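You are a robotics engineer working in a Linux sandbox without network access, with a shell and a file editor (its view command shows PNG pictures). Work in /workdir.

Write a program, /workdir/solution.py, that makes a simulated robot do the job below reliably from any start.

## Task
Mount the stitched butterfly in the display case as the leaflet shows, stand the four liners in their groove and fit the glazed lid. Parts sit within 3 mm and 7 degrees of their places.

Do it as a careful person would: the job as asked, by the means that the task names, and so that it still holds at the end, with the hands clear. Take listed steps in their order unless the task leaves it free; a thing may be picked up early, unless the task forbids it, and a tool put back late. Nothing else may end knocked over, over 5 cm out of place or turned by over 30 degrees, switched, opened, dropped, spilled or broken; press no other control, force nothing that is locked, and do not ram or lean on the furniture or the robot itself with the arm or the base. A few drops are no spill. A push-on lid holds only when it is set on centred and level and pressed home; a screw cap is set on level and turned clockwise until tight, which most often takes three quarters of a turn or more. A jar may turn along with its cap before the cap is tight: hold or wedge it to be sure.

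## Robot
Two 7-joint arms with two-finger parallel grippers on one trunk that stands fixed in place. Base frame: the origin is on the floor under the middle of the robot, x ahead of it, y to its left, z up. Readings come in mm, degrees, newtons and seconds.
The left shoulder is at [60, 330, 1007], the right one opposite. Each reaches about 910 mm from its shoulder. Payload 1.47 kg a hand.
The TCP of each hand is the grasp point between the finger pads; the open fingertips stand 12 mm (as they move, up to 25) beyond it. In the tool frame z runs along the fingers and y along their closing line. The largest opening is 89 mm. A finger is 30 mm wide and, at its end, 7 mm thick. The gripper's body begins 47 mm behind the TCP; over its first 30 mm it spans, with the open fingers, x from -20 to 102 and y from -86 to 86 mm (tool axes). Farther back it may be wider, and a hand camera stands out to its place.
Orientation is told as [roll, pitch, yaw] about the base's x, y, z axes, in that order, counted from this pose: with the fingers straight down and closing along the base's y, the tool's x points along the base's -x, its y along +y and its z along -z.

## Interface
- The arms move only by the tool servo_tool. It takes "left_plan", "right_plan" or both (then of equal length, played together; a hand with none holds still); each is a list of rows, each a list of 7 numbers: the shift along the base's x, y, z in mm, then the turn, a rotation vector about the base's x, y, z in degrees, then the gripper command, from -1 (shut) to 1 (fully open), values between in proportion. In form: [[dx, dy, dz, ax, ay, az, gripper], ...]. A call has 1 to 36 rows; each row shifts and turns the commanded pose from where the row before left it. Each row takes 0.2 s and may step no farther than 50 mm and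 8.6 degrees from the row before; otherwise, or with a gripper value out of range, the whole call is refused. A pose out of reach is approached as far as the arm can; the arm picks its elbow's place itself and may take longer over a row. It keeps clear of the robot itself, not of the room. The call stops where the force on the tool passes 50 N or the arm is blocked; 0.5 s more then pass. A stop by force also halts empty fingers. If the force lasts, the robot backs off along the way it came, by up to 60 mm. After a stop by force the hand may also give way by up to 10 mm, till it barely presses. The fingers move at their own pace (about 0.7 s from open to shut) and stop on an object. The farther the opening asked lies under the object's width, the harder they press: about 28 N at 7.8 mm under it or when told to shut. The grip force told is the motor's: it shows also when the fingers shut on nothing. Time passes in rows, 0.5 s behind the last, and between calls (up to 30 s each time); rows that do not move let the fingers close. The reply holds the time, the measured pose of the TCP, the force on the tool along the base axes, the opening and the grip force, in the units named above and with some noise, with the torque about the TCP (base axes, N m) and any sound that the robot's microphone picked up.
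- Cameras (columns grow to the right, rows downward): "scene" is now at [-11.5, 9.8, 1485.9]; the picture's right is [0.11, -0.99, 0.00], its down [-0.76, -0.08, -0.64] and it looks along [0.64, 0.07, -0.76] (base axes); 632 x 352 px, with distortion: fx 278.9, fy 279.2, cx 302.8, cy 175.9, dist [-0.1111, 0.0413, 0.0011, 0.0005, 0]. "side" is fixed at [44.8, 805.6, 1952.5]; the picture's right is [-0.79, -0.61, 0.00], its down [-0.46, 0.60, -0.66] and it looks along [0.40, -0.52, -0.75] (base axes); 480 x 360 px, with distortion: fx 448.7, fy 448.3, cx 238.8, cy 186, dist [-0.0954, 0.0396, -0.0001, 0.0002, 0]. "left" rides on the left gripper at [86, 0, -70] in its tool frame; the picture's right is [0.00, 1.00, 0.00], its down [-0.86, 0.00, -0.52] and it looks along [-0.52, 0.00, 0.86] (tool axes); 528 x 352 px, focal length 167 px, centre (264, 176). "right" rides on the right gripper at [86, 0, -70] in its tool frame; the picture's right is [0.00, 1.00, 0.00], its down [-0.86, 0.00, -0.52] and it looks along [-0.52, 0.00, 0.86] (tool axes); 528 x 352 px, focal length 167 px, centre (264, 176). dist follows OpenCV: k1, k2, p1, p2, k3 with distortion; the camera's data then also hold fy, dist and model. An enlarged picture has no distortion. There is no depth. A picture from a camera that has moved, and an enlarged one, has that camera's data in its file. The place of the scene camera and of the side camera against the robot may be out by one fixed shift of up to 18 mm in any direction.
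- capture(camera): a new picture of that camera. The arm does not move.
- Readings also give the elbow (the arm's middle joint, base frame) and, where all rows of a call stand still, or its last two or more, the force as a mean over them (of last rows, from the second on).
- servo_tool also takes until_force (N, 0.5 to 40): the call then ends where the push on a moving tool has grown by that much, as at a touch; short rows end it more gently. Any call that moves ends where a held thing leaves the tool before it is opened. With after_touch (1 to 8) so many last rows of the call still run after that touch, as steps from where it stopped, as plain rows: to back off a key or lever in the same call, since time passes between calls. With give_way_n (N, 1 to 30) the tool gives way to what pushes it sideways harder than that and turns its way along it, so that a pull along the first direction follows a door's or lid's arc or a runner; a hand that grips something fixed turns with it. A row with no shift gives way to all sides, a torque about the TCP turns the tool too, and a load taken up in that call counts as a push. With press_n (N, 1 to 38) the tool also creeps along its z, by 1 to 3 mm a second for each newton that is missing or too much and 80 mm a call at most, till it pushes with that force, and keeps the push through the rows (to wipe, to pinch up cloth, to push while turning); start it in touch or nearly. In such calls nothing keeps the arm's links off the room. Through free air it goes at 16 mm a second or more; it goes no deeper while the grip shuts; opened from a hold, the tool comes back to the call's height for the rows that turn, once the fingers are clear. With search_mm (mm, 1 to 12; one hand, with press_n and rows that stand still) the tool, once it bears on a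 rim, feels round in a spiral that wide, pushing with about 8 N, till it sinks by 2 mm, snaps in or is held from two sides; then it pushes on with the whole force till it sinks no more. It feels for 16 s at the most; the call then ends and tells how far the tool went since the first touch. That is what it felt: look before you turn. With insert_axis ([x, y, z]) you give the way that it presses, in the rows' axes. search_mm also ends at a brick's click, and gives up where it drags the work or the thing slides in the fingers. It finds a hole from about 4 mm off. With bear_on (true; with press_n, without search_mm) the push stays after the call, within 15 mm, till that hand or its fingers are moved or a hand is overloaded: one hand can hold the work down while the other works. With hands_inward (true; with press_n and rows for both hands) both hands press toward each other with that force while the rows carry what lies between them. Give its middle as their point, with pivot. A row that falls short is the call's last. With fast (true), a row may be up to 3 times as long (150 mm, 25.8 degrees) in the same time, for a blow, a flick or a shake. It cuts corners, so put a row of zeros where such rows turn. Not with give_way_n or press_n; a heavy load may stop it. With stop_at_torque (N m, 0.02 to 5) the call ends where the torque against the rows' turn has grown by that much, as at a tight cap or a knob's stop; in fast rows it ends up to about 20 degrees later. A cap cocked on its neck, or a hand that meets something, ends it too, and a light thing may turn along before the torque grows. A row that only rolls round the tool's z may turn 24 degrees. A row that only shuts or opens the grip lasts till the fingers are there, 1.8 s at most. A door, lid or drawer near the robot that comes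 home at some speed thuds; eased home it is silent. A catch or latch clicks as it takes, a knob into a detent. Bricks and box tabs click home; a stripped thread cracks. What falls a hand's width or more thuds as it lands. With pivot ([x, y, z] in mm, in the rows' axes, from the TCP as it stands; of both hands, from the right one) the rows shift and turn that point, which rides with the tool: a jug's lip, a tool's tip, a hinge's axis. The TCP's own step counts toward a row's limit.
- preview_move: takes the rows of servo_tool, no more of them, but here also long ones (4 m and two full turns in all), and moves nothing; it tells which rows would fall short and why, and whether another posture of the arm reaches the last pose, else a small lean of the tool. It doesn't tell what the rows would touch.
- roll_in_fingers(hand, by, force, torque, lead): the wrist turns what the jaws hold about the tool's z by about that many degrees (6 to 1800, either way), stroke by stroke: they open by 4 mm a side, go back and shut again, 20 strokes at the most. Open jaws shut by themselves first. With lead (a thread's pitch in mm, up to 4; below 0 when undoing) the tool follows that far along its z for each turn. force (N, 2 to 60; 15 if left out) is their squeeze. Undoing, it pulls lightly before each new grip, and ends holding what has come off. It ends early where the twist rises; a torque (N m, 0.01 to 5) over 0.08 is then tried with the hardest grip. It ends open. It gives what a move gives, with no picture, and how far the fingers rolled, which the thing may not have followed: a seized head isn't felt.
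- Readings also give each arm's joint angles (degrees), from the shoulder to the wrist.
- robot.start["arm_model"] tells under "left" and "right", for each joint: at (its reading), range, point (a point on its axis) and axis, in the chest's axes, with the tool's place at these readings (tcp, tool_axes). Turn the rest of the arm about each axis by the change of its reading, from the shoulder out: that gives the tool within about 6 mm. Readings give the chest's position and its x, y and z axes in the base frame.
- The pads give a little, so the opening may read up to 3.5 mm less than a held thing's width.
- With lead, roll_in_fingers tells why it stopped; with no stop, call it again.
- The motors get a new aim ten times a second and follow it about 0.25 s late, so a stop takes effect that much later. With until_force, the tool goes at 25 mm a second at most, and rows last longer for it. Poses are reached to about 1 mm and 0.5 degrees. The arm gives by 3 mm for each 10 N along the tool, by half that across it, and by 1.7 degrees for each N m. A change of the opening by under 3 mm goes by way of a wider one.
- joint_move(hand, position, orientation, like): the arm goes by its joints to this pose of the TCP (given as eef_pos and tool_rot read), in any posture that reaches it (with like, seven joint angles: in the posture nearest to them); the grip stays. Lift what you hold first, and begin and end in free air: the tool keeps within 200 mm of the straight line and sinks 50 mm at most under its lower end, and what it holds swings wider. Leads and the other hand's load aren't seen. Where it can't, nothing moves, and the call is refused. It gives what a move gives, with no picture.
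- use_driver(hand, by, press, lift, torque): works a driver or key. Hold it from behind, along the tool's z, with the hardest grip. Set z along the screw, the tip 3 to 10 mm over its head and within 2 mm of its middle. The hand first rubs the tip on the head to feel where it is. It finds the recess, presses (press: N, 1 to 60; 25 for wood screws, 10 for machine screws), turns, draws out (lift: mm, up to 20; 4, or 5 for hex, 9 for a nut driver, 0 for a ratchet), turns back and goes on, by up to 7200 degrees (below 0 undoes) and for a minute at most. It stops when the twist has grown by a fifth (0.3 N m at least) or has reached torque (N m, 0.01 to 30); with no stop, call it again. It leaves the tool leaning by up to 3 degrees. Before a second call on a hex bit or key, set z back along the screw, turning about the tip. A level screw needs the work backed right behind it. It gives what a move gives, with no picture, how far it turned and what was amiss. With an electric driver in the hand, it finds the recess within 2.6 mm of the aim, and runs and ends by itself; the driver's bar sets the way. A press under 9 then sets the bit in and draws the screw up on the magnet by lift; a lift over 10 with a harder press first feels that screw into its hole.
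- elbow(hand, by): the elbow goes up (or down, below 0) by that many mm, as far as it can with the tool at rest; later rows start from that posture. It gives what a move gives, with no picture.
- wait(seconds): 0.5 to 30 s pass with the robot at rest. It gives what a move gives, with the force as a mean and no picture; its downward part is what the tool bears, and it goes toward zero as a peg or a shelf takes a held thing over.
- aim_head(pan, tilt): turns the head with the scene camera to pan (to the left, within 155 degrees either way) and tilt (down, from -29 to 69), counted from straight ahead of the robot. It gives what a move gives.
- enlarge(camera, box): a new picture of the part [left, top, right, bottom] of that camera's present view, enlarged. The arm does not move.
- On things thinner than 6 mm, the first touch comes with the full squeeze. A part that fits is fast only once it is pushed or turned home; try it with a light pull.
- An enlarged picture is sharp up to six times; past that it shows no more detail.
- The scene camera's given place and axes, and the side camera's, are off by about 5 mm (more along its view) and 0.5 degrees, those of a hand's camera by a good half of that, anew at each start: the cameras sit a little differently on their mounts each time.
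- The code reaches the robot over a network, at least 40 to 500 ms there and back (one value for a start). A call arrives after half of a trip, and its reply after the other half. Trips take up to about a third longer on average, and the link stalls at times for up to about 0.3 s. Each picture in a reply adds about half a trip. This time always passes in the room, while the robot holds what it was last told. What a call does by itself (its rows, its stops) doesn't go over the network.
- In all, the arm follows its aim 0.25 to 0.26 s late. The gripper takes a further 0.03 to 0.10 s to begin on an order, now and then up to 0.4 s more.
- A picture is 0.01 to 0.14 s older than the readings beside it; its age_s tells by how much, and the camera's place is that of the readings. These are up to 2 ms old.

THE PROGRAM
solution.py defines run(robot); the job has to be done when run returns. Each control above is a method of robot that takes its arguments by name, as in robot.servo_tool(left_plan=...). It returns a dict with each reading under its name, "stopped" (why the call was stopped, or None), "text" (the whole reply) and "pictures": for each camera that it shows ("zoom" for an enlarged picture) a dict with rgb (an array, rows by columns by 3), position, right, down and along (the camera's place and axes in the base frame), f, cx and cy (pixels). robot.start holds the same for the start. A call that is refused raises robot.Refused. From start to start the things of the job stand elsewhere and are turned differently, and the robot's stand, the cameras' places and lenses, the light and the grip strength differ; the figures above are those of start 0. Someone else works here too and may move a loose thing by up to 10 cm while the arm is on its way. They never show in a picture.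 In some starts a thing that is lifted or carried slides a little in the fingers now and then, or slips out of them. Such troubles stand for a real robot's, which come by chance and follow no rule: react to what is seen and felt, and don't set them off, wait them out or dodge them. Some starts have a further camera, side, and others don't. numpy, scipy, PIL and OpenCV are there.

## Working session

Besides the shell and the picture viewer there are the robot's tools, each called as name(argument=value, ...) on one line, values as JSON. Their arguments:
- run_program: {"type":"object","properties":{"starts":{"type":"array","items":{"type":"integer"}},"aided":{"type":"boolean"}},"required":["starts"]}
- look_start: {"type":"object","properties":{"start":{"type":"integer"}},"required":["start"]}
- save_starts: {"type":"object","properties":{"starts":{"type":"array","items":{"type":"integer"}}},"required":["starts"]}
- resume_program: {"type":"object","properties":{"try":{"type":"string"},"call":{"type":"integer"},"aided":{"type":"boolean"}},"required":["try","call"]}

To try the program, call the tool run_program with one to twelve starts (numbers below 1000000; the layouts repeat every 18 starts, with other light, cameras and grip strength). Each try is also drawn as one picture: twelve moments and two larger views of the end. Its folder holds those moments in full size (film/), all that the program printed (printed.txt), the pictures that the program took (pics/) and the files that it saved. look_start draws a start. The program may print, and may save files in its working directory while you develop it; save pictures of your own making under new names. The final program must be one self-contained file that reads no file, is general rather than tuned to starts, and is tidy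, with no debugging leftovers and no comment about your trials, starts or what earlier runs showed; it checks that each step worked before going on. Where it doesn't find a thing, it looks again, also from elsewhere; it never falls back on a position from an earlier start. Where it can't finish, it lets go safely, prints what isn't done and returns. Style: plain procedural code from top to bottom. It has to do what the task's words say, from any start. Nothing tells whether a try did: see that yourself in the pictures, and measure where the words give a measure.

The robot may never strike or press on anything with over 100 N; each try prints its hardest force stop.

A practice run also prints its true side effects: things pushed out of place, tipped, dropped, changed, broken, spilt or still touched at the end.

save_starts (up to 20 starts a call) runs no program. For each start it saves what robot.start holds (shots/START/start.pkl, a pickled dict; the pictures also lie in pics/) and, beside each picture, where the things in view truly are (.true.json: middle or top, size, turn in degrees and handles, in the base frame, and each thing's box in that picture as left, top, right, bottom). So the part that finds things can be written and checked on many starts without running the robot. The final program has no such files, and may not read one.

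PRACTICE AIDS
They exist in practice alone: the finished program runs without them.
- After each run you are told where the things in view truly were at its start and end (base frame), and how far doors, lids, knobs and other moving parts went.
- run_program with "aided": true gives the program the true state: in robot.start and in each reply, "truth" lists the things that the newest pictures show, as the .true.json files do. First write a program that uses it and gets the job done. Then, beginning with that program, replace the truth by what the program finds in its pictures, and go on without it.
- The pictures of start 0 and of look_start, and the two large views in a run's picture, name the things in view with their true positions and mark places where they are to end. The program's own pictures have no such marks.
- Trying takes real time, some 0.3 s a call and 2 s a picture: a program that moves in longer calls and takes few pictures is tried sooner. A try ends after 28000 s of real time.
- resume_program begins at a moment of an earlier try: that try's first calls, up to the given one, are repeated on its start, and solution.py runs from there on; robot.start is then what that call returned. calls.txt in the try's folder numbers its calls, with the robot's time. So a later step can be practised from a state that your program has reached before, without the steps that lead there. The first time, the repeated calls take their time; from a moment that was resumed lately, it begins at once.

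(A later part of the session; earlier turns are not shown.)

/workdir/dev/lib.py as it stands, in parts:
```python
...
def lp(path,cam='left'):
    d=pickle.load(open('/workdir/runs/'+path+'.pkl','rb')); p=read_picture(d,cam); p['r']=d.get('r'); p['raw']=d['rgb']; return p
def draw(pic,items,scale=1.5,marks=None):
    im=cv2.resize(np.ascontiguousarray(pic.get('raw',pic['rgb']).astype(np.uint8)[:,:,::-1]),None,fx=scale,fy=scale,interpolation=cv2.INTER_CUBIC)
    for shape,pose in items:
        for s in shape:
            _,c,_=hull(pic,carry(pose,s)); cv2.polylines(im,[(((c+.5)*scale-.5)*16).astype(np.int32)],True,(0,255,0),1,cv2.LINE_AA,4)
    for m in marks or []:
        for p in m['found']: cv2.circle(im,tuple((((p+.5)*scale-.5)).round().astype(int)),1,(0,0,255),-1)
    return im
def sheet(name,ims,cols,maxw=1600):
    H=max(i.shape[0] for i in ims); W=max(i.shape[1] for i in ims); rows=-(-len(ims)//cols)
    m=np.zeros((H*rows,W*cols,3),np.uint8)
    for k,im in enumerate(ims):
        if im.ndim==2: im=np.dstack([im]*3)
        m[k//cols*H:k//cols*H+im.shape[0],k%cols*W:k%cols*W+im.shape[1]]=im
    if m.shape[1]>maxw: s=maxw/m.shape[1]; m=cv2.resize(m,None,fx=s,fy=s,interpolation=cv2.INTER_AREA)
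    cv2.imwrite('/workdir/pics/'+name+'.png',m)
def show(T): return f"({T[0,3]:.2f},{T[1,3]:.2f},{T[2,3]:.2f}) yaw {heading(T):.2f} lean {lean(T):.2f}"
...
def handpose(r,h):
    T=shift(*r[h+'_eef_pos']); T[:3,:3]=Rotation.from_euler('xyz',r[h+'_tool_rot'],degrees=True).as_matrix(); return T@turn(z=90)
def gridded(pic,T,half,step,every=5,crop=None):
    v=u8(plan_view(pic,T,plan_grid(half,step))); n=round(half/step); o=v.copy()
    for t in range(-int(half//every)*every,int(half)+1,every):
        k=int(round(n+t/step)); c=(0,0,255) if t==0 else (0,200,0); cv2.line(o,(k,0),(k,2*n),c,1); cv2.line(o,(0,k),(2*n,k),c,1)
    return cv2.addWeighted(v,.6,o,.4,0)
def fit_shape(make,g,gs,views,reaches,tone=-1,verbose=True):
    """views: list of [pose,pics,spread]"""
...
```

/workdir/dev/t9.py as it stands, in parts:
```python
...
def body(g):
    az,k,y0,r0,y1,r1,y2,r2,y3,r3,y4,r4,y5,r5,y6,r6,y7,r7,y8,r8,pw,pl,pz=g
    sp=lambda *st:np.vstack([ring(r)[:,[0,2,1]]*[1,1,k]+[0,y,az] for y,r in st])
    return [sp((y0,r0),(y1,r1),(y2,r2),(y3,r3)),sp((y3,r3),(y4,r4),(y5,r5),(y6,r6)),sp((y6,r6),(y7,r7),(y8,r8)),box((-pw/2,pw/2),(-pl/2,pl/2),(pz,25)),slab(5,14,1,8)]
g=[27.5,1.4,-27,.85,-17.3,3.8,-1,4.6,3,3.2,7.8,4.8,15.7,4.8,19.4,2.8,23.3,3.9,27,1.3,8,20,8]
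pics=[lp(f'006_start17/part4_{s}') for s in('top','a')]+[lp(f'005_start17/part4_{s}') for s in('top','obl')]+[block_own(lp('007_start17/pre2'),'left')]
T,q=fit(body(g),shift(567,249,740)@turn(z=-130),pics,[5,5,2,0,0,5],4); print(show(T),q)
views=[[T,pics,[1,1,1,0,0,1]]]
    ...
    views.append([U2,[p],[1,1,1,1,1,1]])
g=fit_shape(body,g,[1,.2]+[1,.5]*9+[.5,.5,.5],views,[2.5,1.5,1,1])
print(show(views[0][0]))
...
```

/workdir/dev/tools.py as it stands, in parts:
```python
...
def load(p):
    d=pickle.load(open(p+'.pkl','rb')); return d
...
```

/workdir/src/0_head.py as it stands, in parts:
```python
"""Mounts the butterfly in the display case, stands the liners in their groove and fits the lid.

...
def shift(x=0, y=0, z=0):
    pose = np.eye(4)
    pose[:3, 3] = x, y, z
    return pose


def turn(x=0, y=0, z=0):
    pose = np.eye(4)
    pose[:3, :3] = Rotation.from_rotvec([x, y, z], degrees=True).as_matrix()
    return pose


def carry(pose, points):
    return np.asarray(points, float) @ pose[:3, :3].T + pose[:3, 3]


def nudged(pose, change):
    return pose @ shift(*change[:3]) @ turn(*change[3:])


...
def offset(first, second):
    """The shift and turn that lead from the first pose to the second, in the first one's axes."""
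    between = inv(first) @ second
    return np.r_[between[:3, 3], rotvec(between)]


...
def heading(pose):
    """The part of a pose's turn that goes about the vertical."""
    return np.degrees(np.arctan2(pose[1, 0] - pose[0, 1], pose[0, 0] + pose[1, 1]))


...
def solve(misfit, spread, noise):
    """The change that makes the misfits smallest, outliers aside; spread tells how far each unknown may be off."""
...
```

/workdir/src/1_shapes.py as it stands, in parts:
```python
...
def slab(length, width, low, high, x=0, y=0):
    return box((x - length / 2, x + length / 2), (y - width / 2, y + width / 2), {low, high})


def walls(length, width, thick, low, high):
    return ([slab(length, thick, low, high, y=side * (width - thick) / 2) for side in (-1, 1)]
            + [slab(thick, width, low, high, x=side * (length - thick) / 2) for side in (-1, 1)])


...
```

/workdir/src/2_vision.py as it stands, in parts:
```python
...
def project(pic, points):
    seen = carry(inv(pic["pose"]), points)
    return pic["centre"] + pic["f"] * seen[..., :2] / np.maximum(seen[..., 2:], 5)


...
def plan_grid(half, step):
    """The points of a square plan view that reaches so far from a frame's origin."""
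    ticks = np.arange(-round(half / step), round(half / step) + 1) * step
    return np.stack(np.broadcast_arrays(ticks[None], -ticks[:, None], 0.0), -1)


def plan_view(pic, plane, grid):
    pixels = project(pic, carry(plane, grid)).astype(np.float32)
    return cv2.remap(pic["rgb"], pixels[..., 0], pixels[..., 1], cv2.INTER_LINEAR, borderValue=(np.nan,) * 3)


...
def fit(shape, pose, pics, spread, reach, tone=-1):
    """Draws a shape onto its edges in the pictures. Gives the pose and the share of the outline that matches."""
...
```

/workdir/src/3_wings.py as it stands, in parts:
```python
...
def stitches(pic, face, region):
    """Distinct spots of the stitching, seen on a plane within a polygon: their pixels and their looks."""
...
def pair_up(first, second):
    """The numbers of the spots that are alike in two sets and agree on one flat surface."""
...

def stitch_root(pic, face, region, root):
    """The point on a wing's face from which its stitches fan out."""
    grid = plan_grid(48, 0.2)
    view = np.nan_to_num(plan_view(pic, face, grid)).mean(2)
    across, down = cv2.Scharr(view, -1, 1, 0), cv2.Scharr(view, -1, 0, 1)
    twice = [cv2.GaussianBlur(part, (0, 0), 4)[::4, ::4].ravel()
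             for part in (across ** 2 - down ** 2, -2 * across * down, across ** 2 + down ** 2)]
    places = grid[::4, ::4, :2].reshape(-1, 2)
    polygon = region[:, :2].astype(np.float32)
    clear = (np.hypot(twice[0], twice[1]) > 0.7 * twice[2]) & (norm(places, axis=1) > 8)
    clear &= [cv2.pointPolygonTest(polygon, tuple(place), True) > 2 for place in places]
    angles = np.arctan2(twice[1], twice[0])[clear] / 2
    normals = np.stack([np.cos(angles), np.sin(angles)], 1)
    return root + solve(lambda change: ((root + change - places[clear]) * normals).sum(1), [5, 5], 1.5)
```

View /workdir/pics/a.png

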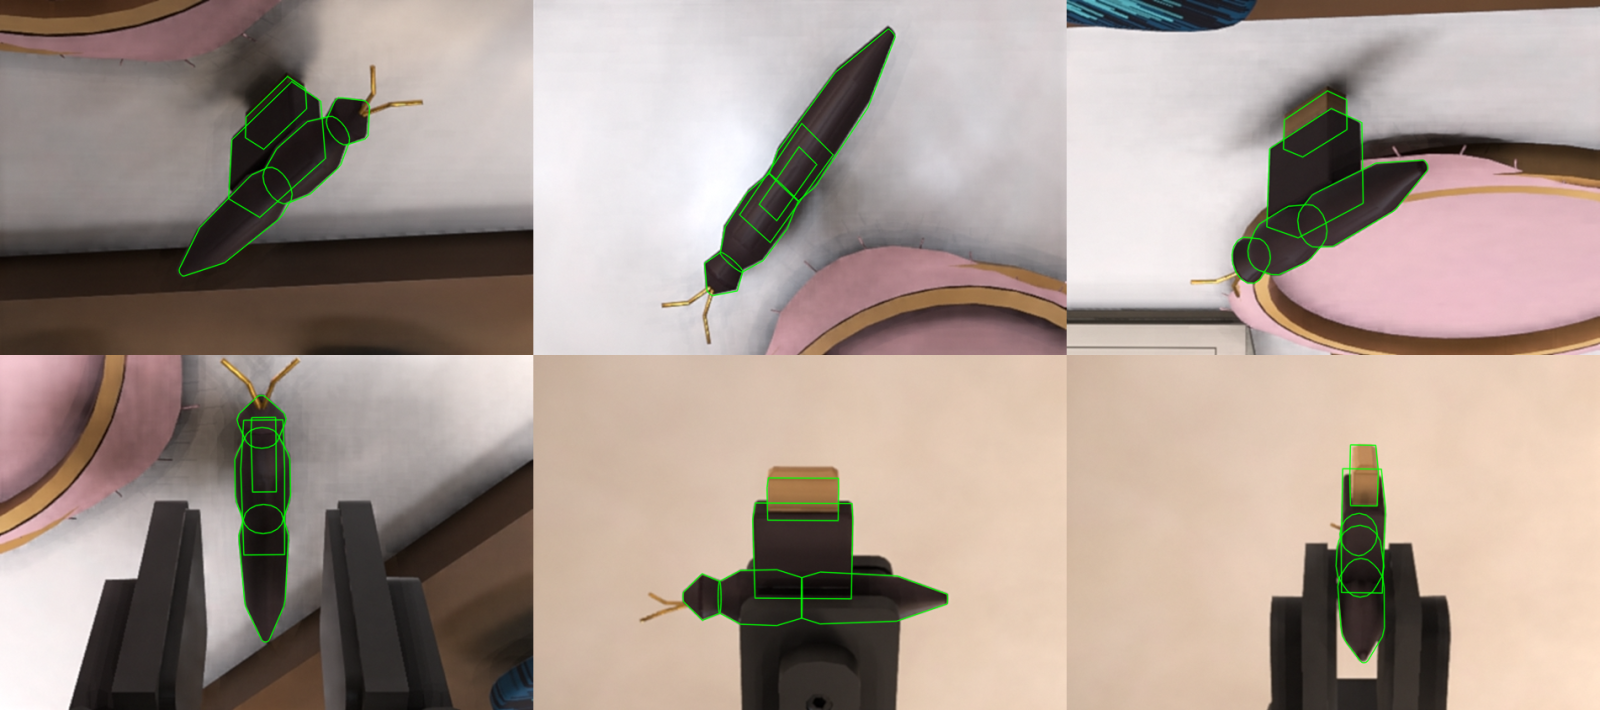

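```bash
cd /workdir/dev
sed -i 's/^g=\[27.5.*/g=[28,1.22,-30,.9,-19.5,4,-3.5,4.6,.5,3.6,5.5,5,13.3,4.8,17.5,2.8,21.3,4.1,25,.9,8,20,8]/; s/\[1,.5\]\*9+\[.5,.5,.5\]/[1,.5]*9+[0,0,0]/; s/shift(567,249,740)/shift(569,247,740)/; s/slab(5,14,1,8)\]/np.vstack([slab(5,14,1,8),slab(3,12,0,0)])]/' t9.py; python3 t9.py; cp ../pics/a.png ../pics/b.png
cat > t10.py <<'EOF'
from lib import *
STATE['mount']['left']=np.load('mount006.npy')
print([l for l in open('../runs/005_start17/solution.py') if 'lid' in l or 'block' in l])
def lid(g): return walls(g[0],g[1],g[2],0,g[3])
names=['lid_top','lid_obl','lid_c1','lid_c2','lid_c3']
pics=[lp('005_start17/'+n,'right') for n in names]
for p in pics: print(offset(handpose(p['r'],'right'),p['given'])[:3],offset(handpose(p['r'],'left'),p['given'])[:3])
def liners(g):
    L,S,t,c,top,y1,y2=g
    return [np.vstack([slab(l,t,14,top-c,y=y),slab(l-2*c,t-2*c,top,top,y=y)]) for l,y in((L,y1),(L,y2),(S,-y2),(S,-y1))]
bp=[lp('006_start17/'+n) for n in('block','block1','block2')]
B,q=fit([slab(190,132,0,14)],shift(412,18,740)@turn(z=-88),bp,[5,5,1,0,0,3],4); print(show(B),q)
v=[[B,bp,[1,1,1,0,0,1]]]; print(fit_shape(lambda g:[slab(g[0],g[1],0,g[2])],[190,132,14],[1,1,1],v,[1.5,1])); print(show(v[0][0]))
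B=v[0][0]; g=[169,126,6,1,42,54,18]
v=[[B,bp,[0,0,0,0,0,0]]]; g=fit_shape(liners,g,[1]*7,v,[2.5,1.5,1],0)
ims=[draw(p,[([slab(190,132,0,14)]+liners(g),B)],1.5) for p in bp]
ims.append(gridded(bp[1],B@shift(-80,36,42),25,.08)); sheet('a',ims,2)
EOF
time python3 t10.py
```

```text
(569.63,246.64,740.06) yaw -129.78 lean 0.00 0.9117647058823529
[ 1.15 -5.14  0.93  0.06  4.13  0.51] 1.0
[-3.42 -3.07  0.47 -0.01  1.78  0.23] 0.9782608695652174
[ 2.4  -4.    4.04  0.15 -0.28 -0.27] 0.7674418604651163
2.5 [ 28.17   1.23 -30.05   0.86 -19.55   4.02  -3.75   4.62   0.43   3.65   5.5    4.94  13.02   4.83  17.67   2.82  21.22   4.12  24.99   0.92   8.    20.
   8.  ] 0.129
1.5 [ 28.18   1.22 -30.07   0.85 -19.51   4.03  -4.04   4.58   0.49   3.67   5.42   4.93  13.02   4.82  17.59   2.78  21.21   4.14  25.06   0.82   8.    20.
   8.  ] 0.087
1 [ 28.25   1.22 -30.07   0.86 -19.63   4.    -4.22   4.6    0.59   3.65   5.25   4.93  13.1    4.81  17.5    2.78  21.2    4.12  25.21   0.87   8.    20.
   8.  ] 0.081
1 [ 28.24   1.22 -30.09   0.85 -19.67   3.99  -4.34   4.61   0.7    3.66   5.17   4.93  13.04   4.81  17.62   2.8   21.22   4.13  25.2    0.85   8.    20.
   8.  ] 0.081
(569.66,246.61,739.85) yaw -129.79 lean 0.00
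["    lid=np.array(things('glazed lid')[0]['centre'])\n", "    top('right',lid,220); zoom('right','lid_top',lid,350)\n", "    look('right',lid,ry(-10)@R0,220); zoom('right','lid_obl',lid,250)\n", "    c=lid+rz(51)@[95,80,10]; zoom('right','lid_c1',c,88)\n", "    c=lid+rz(51)@[-95,80,10]; zoom('right','lid_c2',c,88)\n", "    c=lid+rz(51)@[95,-80,10]; zoom('right','lid_c3',c,88)\n", "    b=np.array(things('liner block')[0]['centre'])\n", "    top('right',b+[0,-130,0],170); zoom('right','block',b,280);zoom('right','block_c',b+[0,-70,0],130)\n"]
[-0.27 85.86 69.25] [-655.1  -41.4   22.9]
[-0.24 85.47 69.51] [-654.92  106.5   -33.82]
[-0.04 85.67 69.55] [-654.72  106.7   -33.82]
[-0.14 85.45 69.61] [-654.82  106.5   -33.71]
[-0.14 85.45 69.61] [-654.82  106.5   -33.71]
(412.22,17.43,739.67) yaw -88.45 lean 0.00 0.75
1.5 [190.27 132.92  13.05] 0.173
1 [190.33 133.03  12.67] 0.118
[190.33 133.03  12.67]
(412.44,17.36,740.39) yaw -88.42 lean 0.00
2.5 [168.48 126.39   6.26   1.12  41.8   53.3   18.18] 0.648
1.5 [168.64 126.71   6.87   1.71  41.69  53.3   17.69] 0.378
1 [168.71 126.75   7.06   2.24  42.05  53.29  17.61] 0.313
real	0m2.704s
user	0m2.696s
sys	0m0.191s
```

View /workdir/pics/a.png

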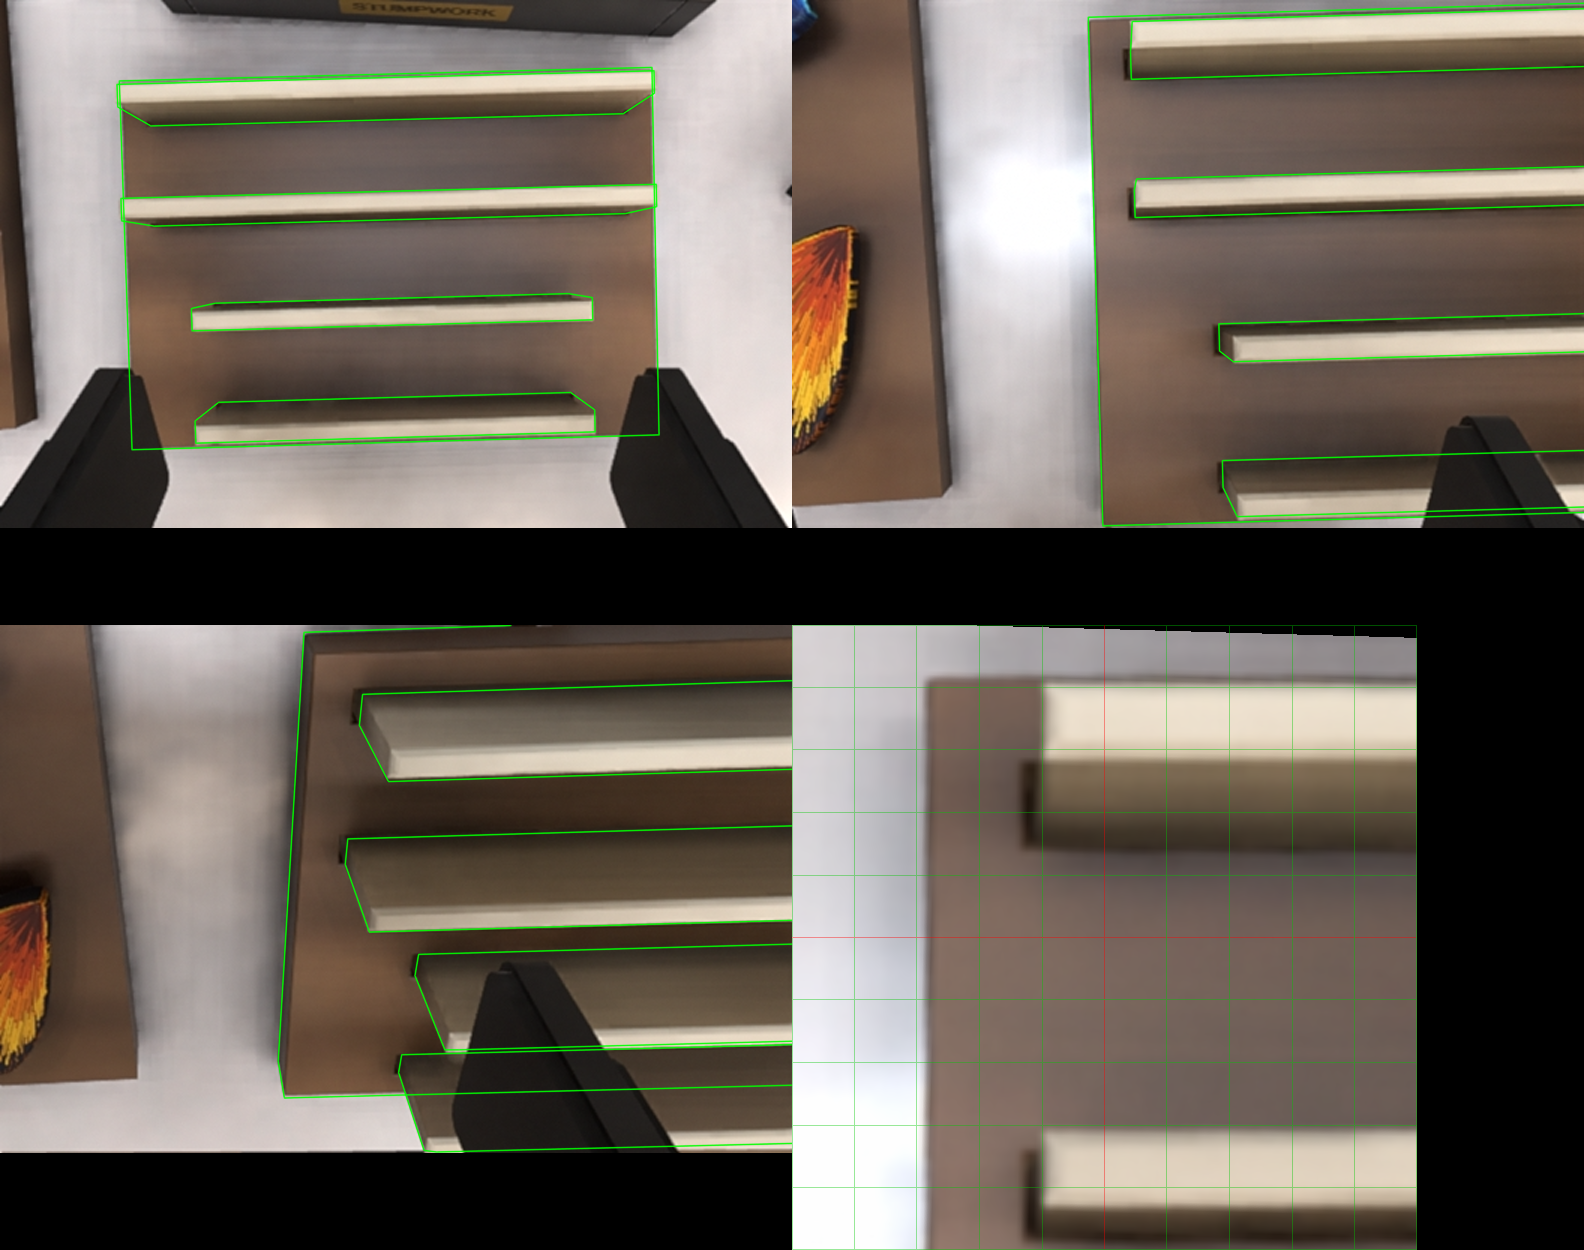

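```bash
cd /workdir/dev
cat > t11.py <<'EOF'
from lib import *
import json
ims=[];L={}
for s in range(18):
    th={}
    for f in glob.glob(f'/workdir/shots/{s}/pics/*.true.json'):
        for t in json.load(open(f))['things']: th[(t['name'],tuple(t.get('centre',[])))]=t
    L[s]=list(th.values())
    c=[t for t in th.values() if t['name']=='display case'][0]['centre']
    im=np.full((250,520,3),255,np.uint8)
    px=lambda P:np.int32(np.stack([230-(P[:,1]-c[1])/2.2,110-(P[:,0]-c[0])/2.2],1))
    for t in th.values():
        if 'size' not in t or t['centre'][2]<735: 
            if 'corners' in t: cv2.polylines(im,[px(np.array(t['corners']))],True,(180,180,180),1)
            continue
        a,b=t['size'][0]/2,t['size'][1]/2
        P=carry(shift(*t['centre'])@turn(z=t['yaw']),[[a,b,0],[a,-b,0],[-a,-b,0],[-a,b,0]])
        n=t['name']; col=(0,0,0) if 'case' in n else (0,0,255) if 'lid' in n else (0,100,160) if 'bo' in n[-5:-3] or 'block' in n else (255,0,0) if 'wing' in n else (255,0,255) if 'body' in n else (150,150,150)
        cv2.polylines(im,[px(P)],True,col,1)
    cv2.putText(im,f'{s} {c[:2]}',(2,12),0,.45,(0,120,0)); cv2.rectangle(im,(0,0),(519,249),(0,0,0)); ims.append(im)
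sheet('a',ims,3); pickle.dump(L,open('layouts.pkl','wb'))
EOF
python3 t11.py
```

```text
(no output)
```

View /workdir/pics/a.png

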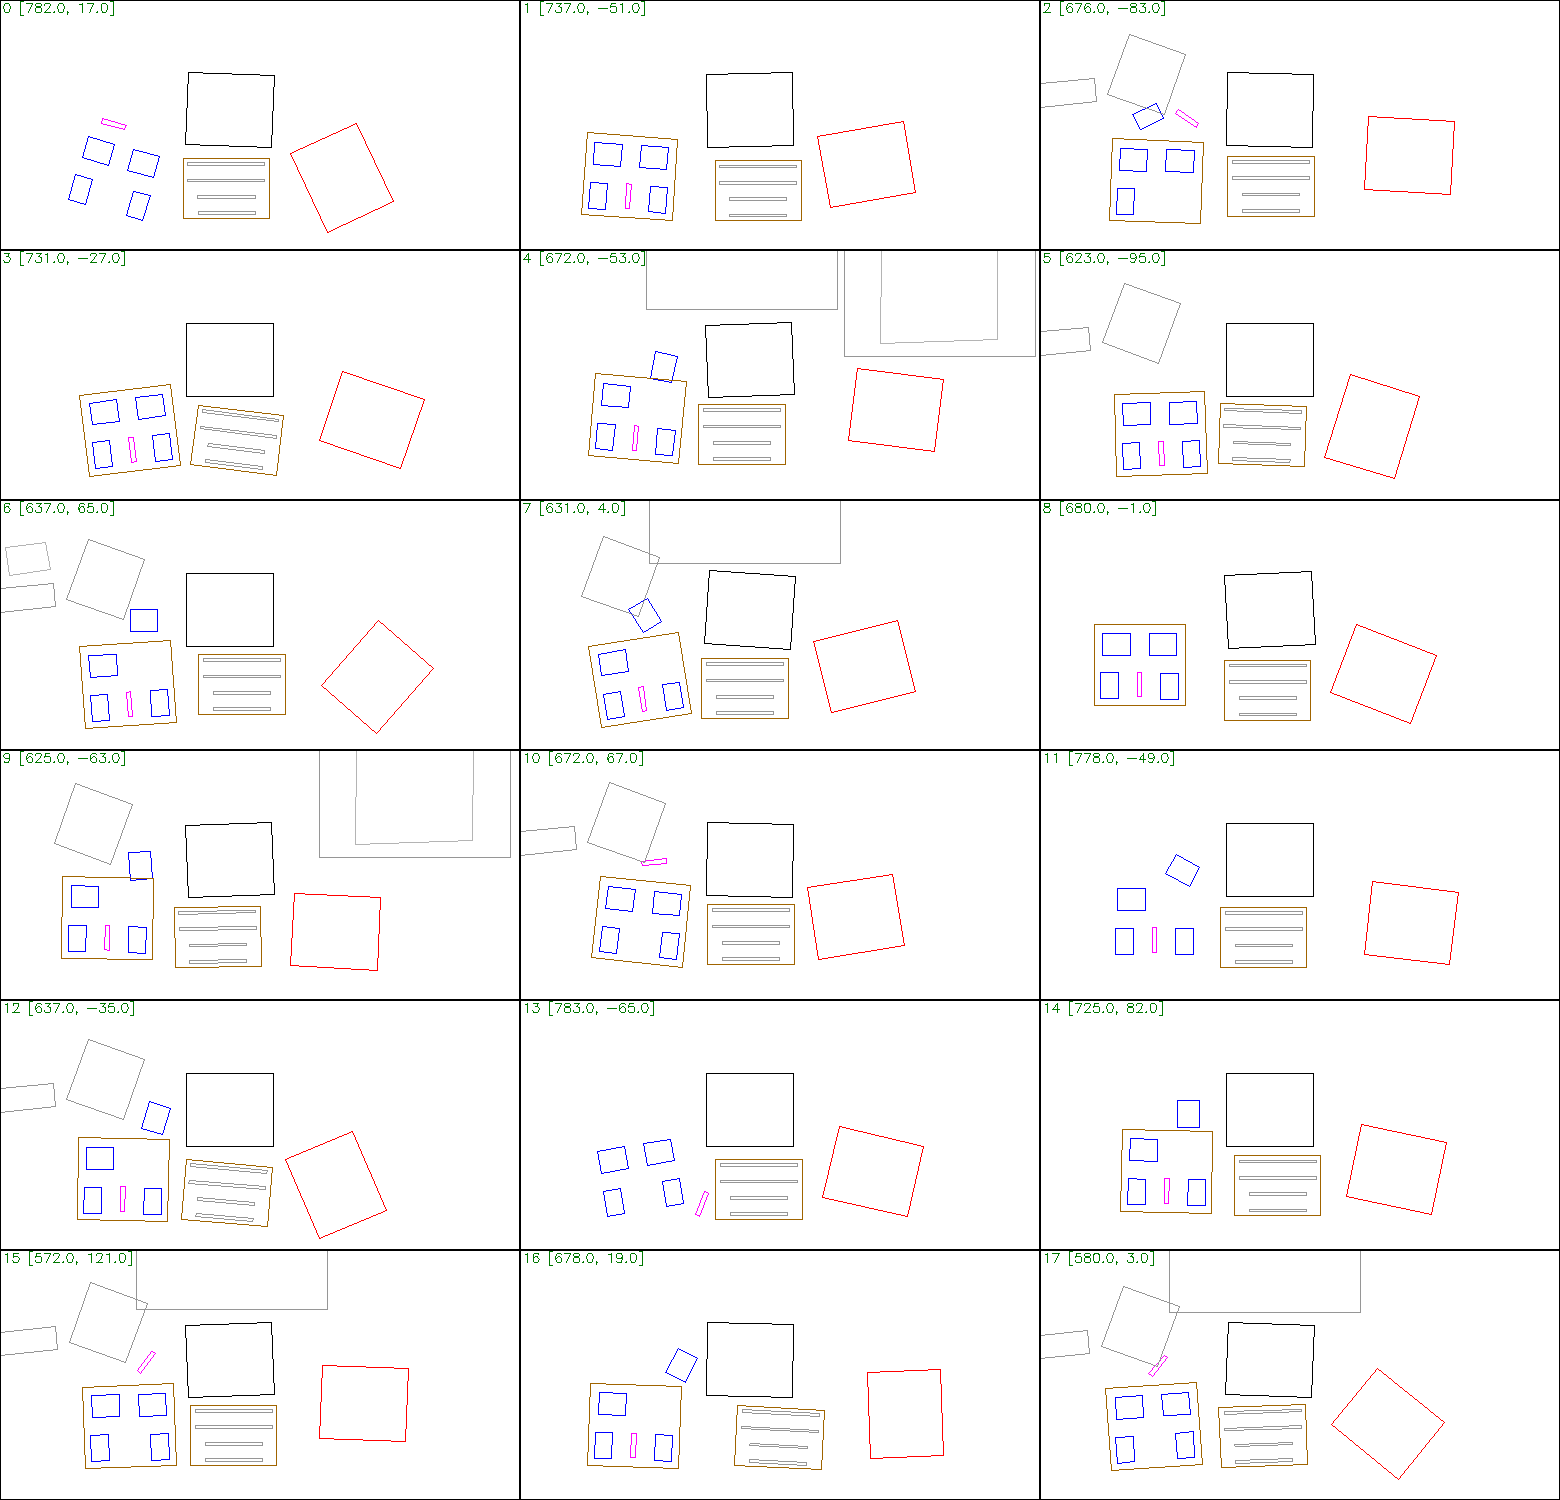

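```bash
cd /workdir/src
cat > 1_shapes.py <<'EOF'

# ---------------------------------------------------------------- the things; a shape is a list of convex solids

def box(xs, ys, zs):
    return np.array([[x, y, z] for x in xs for y in ys for z in zs], float)


def slab(length, width, low, high, x=0, y=0):
    return box((x - length / 2, x + length / 2), (y - width / 2, y + width / 2), {low, high})


def walls(length, width, thick, low, high):
    return ([slab(length, thick, low, high, y=side * (width - thick) / 2) for side in (-1, 1)]
            + [slab(thick, width, low, high, x=side * (length - thick) / 2) for side in (-1, 1)])


def ring(radius, count=16):
    angles = np.arange(count) * 2 * np.pi / count
    return radius * np.stack([np.cos(angles), np.sin(angles), 0 * angles], 1)


def spindle(*stations):
    return np.vstack([ring(radius)[:, [0, 2, 1]] * [1, 1, 1.22] + [0, y, 28.2] for y, radius in stations])


def wing(side, colour, top, outline, eye, root, slot, grip, width):
    """A wing from the measures of the left one; side is 1 for that and -1 for its mirror image."""
    mirror = np.array([side, 1, 1])
    outline = np.c_[np.reshape(outline, (-1, 2)), np.zeros(len(outline) // 2)] * mirror
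    return {"kind": "wing", "hand": "left", "colour": colour, "top": top, "outline": outline,
            "shape": [np.vstack([outline + [0, 0, top], outline + [0, 0, top - 6]]), slab(20, 12, 8, top - 6)],
            "eye": [*eye, 0] * mirror, "root": [*root, 0] * mirror, "seat": shift(side * slot[0], slot[1], FLOOR),
            "rim": PAD, "grip": shift(side * grip[0], grip[1], top - grip[2]) @ turn(z=side * grip[3]), "width": width}


def liner(length, row, seat, rim):
    return {"kind": "liner", "hand": "right", "top": 37, "length": length, "row": row, "seat": seat, "rim": rim,
            "shape": [np.vstack([slab(length, 6, 1, 36), slab(length - 2, 4, 0, 37)])],
            "strip": [np.vstack([slab(length, 6, 36, 36), slab(length - 2, 4, 37, 37)])],
            "grip": shift(z=28) @ turn(z=90), "width": 6}


FLOOR, PAD, WALL, LINED = 6, 14, 32, 43
HIND = {"colour": "orange", "top": 19, "eye": (-5.25, -7.8), "root": (17.2, 25), "slot": (-24.8, -18.8),
        "grip": (-0.9, 5.2, 7.5, -8.5), "width": 35,
        "outline": (18.5, 26, 19, 23, 13.8, -9.8, 10, -19.7, 5, -26.8, -0.8, -29.4, -6.5, -26.8, -12, -20.8,
                    -16, -12.5, -18.6, 2.2, -17.5, 11, -13.8, 17.4, 15.5, 26.5)}
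FORE = {"colour": "blue", "top": 26, "eye": (-9.3, 4.8), "root": (29.9, -14.7), "slot": (-38.15, 22.65),
        "grip": (0.2, -2.7, 5.5, 48), "width": 37.5,
        "outline": (30.9, -13.1, 23.5, 1.2, 14.7, 10, 3.7, 18.2, -7.3, 22.6, -18.3, 24.5, -24.8, 23, -28.2, 16.8,
                    -12.3, -15.1, -6.2, -20.6, 0.4, -22.5, 9.2, -22.7, 19.1, -20.6, 27.9, -16.4)}
THINGS = {
    "left hind wing": wing(1, **HIND),
    "right hind wing": wing(-1, **HIND),
    "left fore wing": wing(1, **FORE),
    "right fore wing": wing(-1, **FORE),
    "body": {"kind": "body", "hand": "left", "top": 34, "seat": shift(z=FLOOR), "rim": PAD, "grip": shift(z=23.5), "width": 10,
             "shape": [spindle((-30.1, 0.85), (-19.6, 4), (-4.3, 4.6), (0.6, 3.65)),
                       spindle((0.6, 3.65), (5.2, 4.95), (13, 4.8), (17.6, 2.8)),
                       spindle((17.6, 2.8), (21.2, 4.1), (25.2, 0.85)),
                       slab(8, 20, 8, 25), np.vstack([slab(5, 14, 1, 8), slab(3, 12, 0, 0)])]},
    "far liner": liner(169, 54, shift(0, 66.75, FLOOR), WALL),
    "near liner": liner(169, 18, shift(0, -66.75, FLOOR), WALL),
    "left liner": liner(126, -18, shift(-81.75, 0, FLOOR) @ turn(z=90), LINED),
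    "right liner": liner(126, -54, shift(81.75, 0, FLOOR) @ turn(z=90), LINED),
    "lid": {"kind": "lid", "hand": "right", "top": 28, "seat": shift(z=WALL), "rim": LINED,
            "shape": walls(190, 160, 10, 0, 28), "grip": shift(0, -75, 17) @ turn(z=90), "width": 10,
            "pattern": ("dark", 190, 160, 10, 16)},
    "case": {"kind": "case", "pattern": ("dark", 190, 160, 10, 16),
             "shape": [np.vstack(parts) for parts in zip(walls(190.3, 160.3, 10, PAD, WALL), walls(190.3, 160.3, 16.6, PAD, PAD),
                                                         walls(190.3, 160.3, 0.1, 0, 0))]
             + [slab(14.6, 5.6, PAD, PAD, side * x, y) for x, y in (HIND["slot"], FORE["slot"]) for side in (-1, 1)]
             + [slab(5.6, 14.6, PAD, PAD)]},
    "block": {"kind": "block", "shape": [slab(190, 132, 0, 14)], "pattern": ("brown", 190, 132, 0, 14)},
    "board": {"kind": "board", "shape": [slab(200, 180, 0, 14)], "pattern": ("brown", 200, 180, 0, 14)},
}
THINGS["body"]["pattern"] = ("dark", 48, 8, 0, 30)
for _thing in list(THINGS.values())[:4]:
    _thing["pattern"] = (_thing["colour"], 42, 28, 0, 26)


def solids(name, pose):
    return [carry(pose, solid) for solid in THINGS[name]["shape"]]


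def corners(name, pose):
    return np.vstack(solids(name, pose))


def finger_length(width):
    """How far the fingertips stand beyond the TCP at this opening."""
    return np.interp(width, [0, 22, 44, 62, 89], [24.6, 25, 23.8, 20.8, 12])


def gripper(pose, width):
    tip, gap = -finger_length(width), width / 2
    half = [box((gap, gap + 6.5), (-16, 16), (tip, tip + 40)), box((gap, gap + 13), (-9, 9), (tip + 7, tip + 45)),
            np.vstack([box((gap, gap + 16), (-10, 10), [tip + 40]), box((gap + 5, gap / 1.5 + 58), (-10, 10), [tip + 70])])]
    return [carry(pose, solid * [side, 1, 1]) for solid in half for side in (-1, 1)]

EOF
cat >> 2_vision.py <<'EOF'

def tint(view, white, colour):
    """How well each point of a plan view has this colour, from 0 to 1."""
    red, green, blue = np.moveaxis(np.nan_to_num(view / white, nan=0.7), 2, 0)
    warmth = (red - blue) / (red + blue + 0.05)
    amounts = {"dark": [(0.47 - np.maximum(red, blue)) / 0.15, (0.27 - np.abs(warmth)) / 0.08],
               "brown": [(warmth - 0.04) / 0.08, (0.68 - green) / 0.1, (red - 0.2) / 0.08],
               "orange": [(warmth - 0.33) / 0.12, (red - 0.4) / 0.15],
               "blue": [(-warmth - 0.08) / 0.12]}[colour]
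    return np.clip(np.min(amounts, 0), 0, 1).astype(np.float32)


def sightings(name, pic, around, half):
    """Rough poses of what has a thing's colour and size in a picture, the best first."""
    colour, length, width, band, height = THINGS[name]["pattern"]
    step, margin = (4, 22) if length > 100 else (2, 6)
    plane = shift(around[0], around[1], STATE["table"] + height)
    grid, small = plan_grid(half + length / 2, step), plan_grid(0.7 * length + 2 * margin, step)
    view = plan_view(pic, plane, grid)
    bright = pic["rgb"][pic["gray"] >= np.percentile(pic["gray"], 65)]
    values = tint(view, np.median(bright, 0), colour)
    headings, scores = np.arange(-180, 0, 5), []
    for angle in headings:
        beyond = (np.abs(carry(turn(z=-angle), small)[..., :2]) - [length / 2, width / 2]).max(2)
        own = (beyond < 0) & (beyond > -(band or width))
        near = np.abs(np.abs(beyond + band / 2) - band / 2 - margin * (1 if band else 0.5)) < margin / 2.5
        near &= (beyond > 0) | (band > 0)
        scores.append(cv2.filter2D(values, -1, np.float32(own / own.sum() - near / near.sum())))
    best, poses = np.max(scores, 0), []
    while len(poses) < 4 and best.max() > 0.2:
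        spot = np.unravel_index(best.argmax(), best.shape)
        poses.append(plane @ shift(*grid[spot][:2], -height) @ turn(z=headings[np.argmax([s[spot] for s in scores])]))
        best[norm(grid - grid[spot], axis=2) < 0.75 * length] = 0
    return poses

EOF
python3 - <<'EOF'
s=open('3_wings.py').read()
s=s[:s.index('def stitch_root')]+'''def read_wing(pic, face, names):
    """Tells which wing lies on this plane, by its eye and the fan of its stitches. Gives its name and pose, or None."""
    grid = plan_grid(80, 0.2)
    gray = np.nan_to_num(plan_view(pic, face, grid)).min(2)
    radius = norm(plan_grid(6.2, 0.2), axis=2)
    likeness = cv2.matchTemplate(gray[200:-200, 200:-200], np.float32((radius > 2.25) & (radius < 4.7)), cv2.TM_CCOEFF_NORMED)
    spot = np.array(np.unravel_index(likeness.argmax(), likeness.shape)) + 200 + len(radius) // 2
    eye, share = fit([ring(4.7)], face @ shift(*grid[tuple(spot)]), [pic], [1, 1, 0, 0, 0, 0], 1, tone=1)
    if likeness.max() < 0.55 or share < 0.6:
        return None
    gray = np.nan_to_num(plan_view(pic, eye, plan_grid(50, 0.2))).mean(2)
    slope = cv2.Scharr(gray, -1, 1, 0) - 1j * cv2.Scharr(gray, -1, 0, 1)
    real, imaginary, power = [cv2.GaussianBlur(part, (0, 0), 4) for part in ((slope ** 2).real, (slope ** 2).imag, np.abs(slope) ** 2)]
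    grain = -(real + 1j * imaginary) / (power + 0.05 * np.median(power[150:350, 150:350]) + 100)
    angles, options = np.radians(np.arange(0, 360, 0.2)), []
    for name in names:
        thing = THINGS[name]
        polygon = np.float32(thing["outline"][:, :2])
        points = np.array([point for point in plan_grid(30, 1.5).reshape(-1, 3)
                           if cv2.pointPolygonTest(polygon, tuple(point[:2]), True) > 2 and norm(point - thing["eye"]) > 8])
        fan = (points - thing["root"]) @ [1, 1j, 0]
        places = np.outer(np.exp(1j * angles), (points - thing["eye"]) @ [1, 1j, 0])
        seen = map_coordinates(grain, [250 - 5 * places.imag, 250 + 5 * places.real], order=1)
        agree = (seen * np.conj(np.outer(np.exp(1j * angles), fan / np.abs(fan)) ** 2)).real.mean(1)
        options.append((agree.max(), name, np.degrees(angles[agree.argmax()])))
    agree, name, angle = max(options)
    thing = THINGS[name]
    return (name, eye @ turn(z=angle) @ shift(*-thing["eye"][:2], -thing["top"])) if agree > 0.45 else None


def learn_wing(name, pose, pic):
    STATE["stitches"][name] = stitches(pic, pose @ shift(z=THINGS[name]["top"]), THINGS[name]["outline"] * 0.93)


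def follow_wing(name, pose, pic):
    """The pose of a wing whose stitching has been learnt, from one picture; None if it isn't near this pose."""
    known, thing = STATE["stitches"][name], THINGS[name]
    for region in (ring(45), thing["outline"]):
        face = pose @ shift(z=thing["top"])
        seen = stitches(pic, face, region)
        ones, twos = pair_up(known, seen)
        if len(ones) < 15:
            return None
        size = norm(face[:3, 3] - pic["pose"][:3, 3]) / pic["f"]
        for noise in (10, 0.2):
            face = nudged(face, solve(lambda change: size * (project(pic, carry(nudged(face, change), known["places"][ones]))
                                                             - seen["pixels"][twos]).ravel(), [30] * 6, noise))
        pose = face @ shift(z=-thing["top"])
    return pose

'''
open('3_wings.py','w').write(s)
EOF
cd ../dev
cat > t12.py <<'EOF'
from lib import *
import time
STATE['table']=740; STATE['stitches']={}
ims=[]
for s in (0,20,22,24,31,33,46,59):
    d=f'008_start{s}/'; tr=pickle.load(open('/workdir/runs/'+d+'truth.pkl','rb'))
    sz=lp(d+'sz','scene'); it=[]
    t=time.time()
    for n,tn in(('case','display case'),('block','liner block'),('board','wing board')):
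        c=sightings(n,sz,(620,0),480); T=[x for x in tr if x['name']==tn]
        print(s,n,[(np.round(p[:2,3]).astype(int).tolist(),int(heading(p))) for p in c],'|',[(x['centre'][:2],x['yaw']) for x in T])
        it+=[([slab(*THINGS[n]['pattern'][1:3],14,14)],p) for p in c[:2 if n=='case' else 1]]
    pp=lp(d+'parts'); parts=pickle.load(open('/workdir/runs/'+d+'parts.pkl','rb')); m=np.mean([x['centre'] for x in parts],0)
    it2=[]
    for n in('left hind wing','left fore wing','body'):
        c=sightings(n,pp,m,200); T=np.array([x['centre'][:2] for x in parts if n.split()[-2 if n!='body' else 0] in x['name']])
        print('   ',n,[int(norm(T-p[:2,3],axis=1).min()) for p in c])
        it2+=[([slab(*THINGS[n]['pattern'][1:3],26,26)],p) for p in c]
    ims+=[draw(sz,it,.7),draw(pp,it2,.7)]
print(time.time()-t)
sheet('a',ims,4)
EOF
python3 t12.py
```

```text
0 case [([632, -240], -155), ([784, 4], -89), ([1196, -372], -180), ([380, 108], -89)] | [([782.0, 17.0], -92.0)]
0 block [([604, 260], -105), ([604, 12], -89), ([432, 384], -130), ([292, 456], -130)] | []
0 board [([628, 252], -105), ([620, 16], -89), ([292, 108], -180), ([396, 424], -89)] | [([634.0, 270.0], -106.0)]Traceback (most recent call last):
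  File "/workdir/dev/t12.py", line 13, in <module>
    pp=lp(d+'parts'); parts=pickle.load(open('/workdir/runs/'+d+'parts.pkl','rb')); m=np.mean([x['centre'] for x in parts],0)
  File "/workdir/dev/lib.py", line 6, in lp
    d=pickle.load(open('/workdir/runs/'+path+'.pkl','rb')); p=read_picture(d,cam); p['r']=d.get('r'); p['raw']=d['rgb']; return p
                                                              ~~~~~~~~~~~~^^^^^^^
  File "/workdir/src/2_vision.py", line 5, in read_picture
    given = shift(*shot["position"])
                   ~~~~^^^^^^^^^^^^
TypeError: list indices must be integers or slices, not str
```

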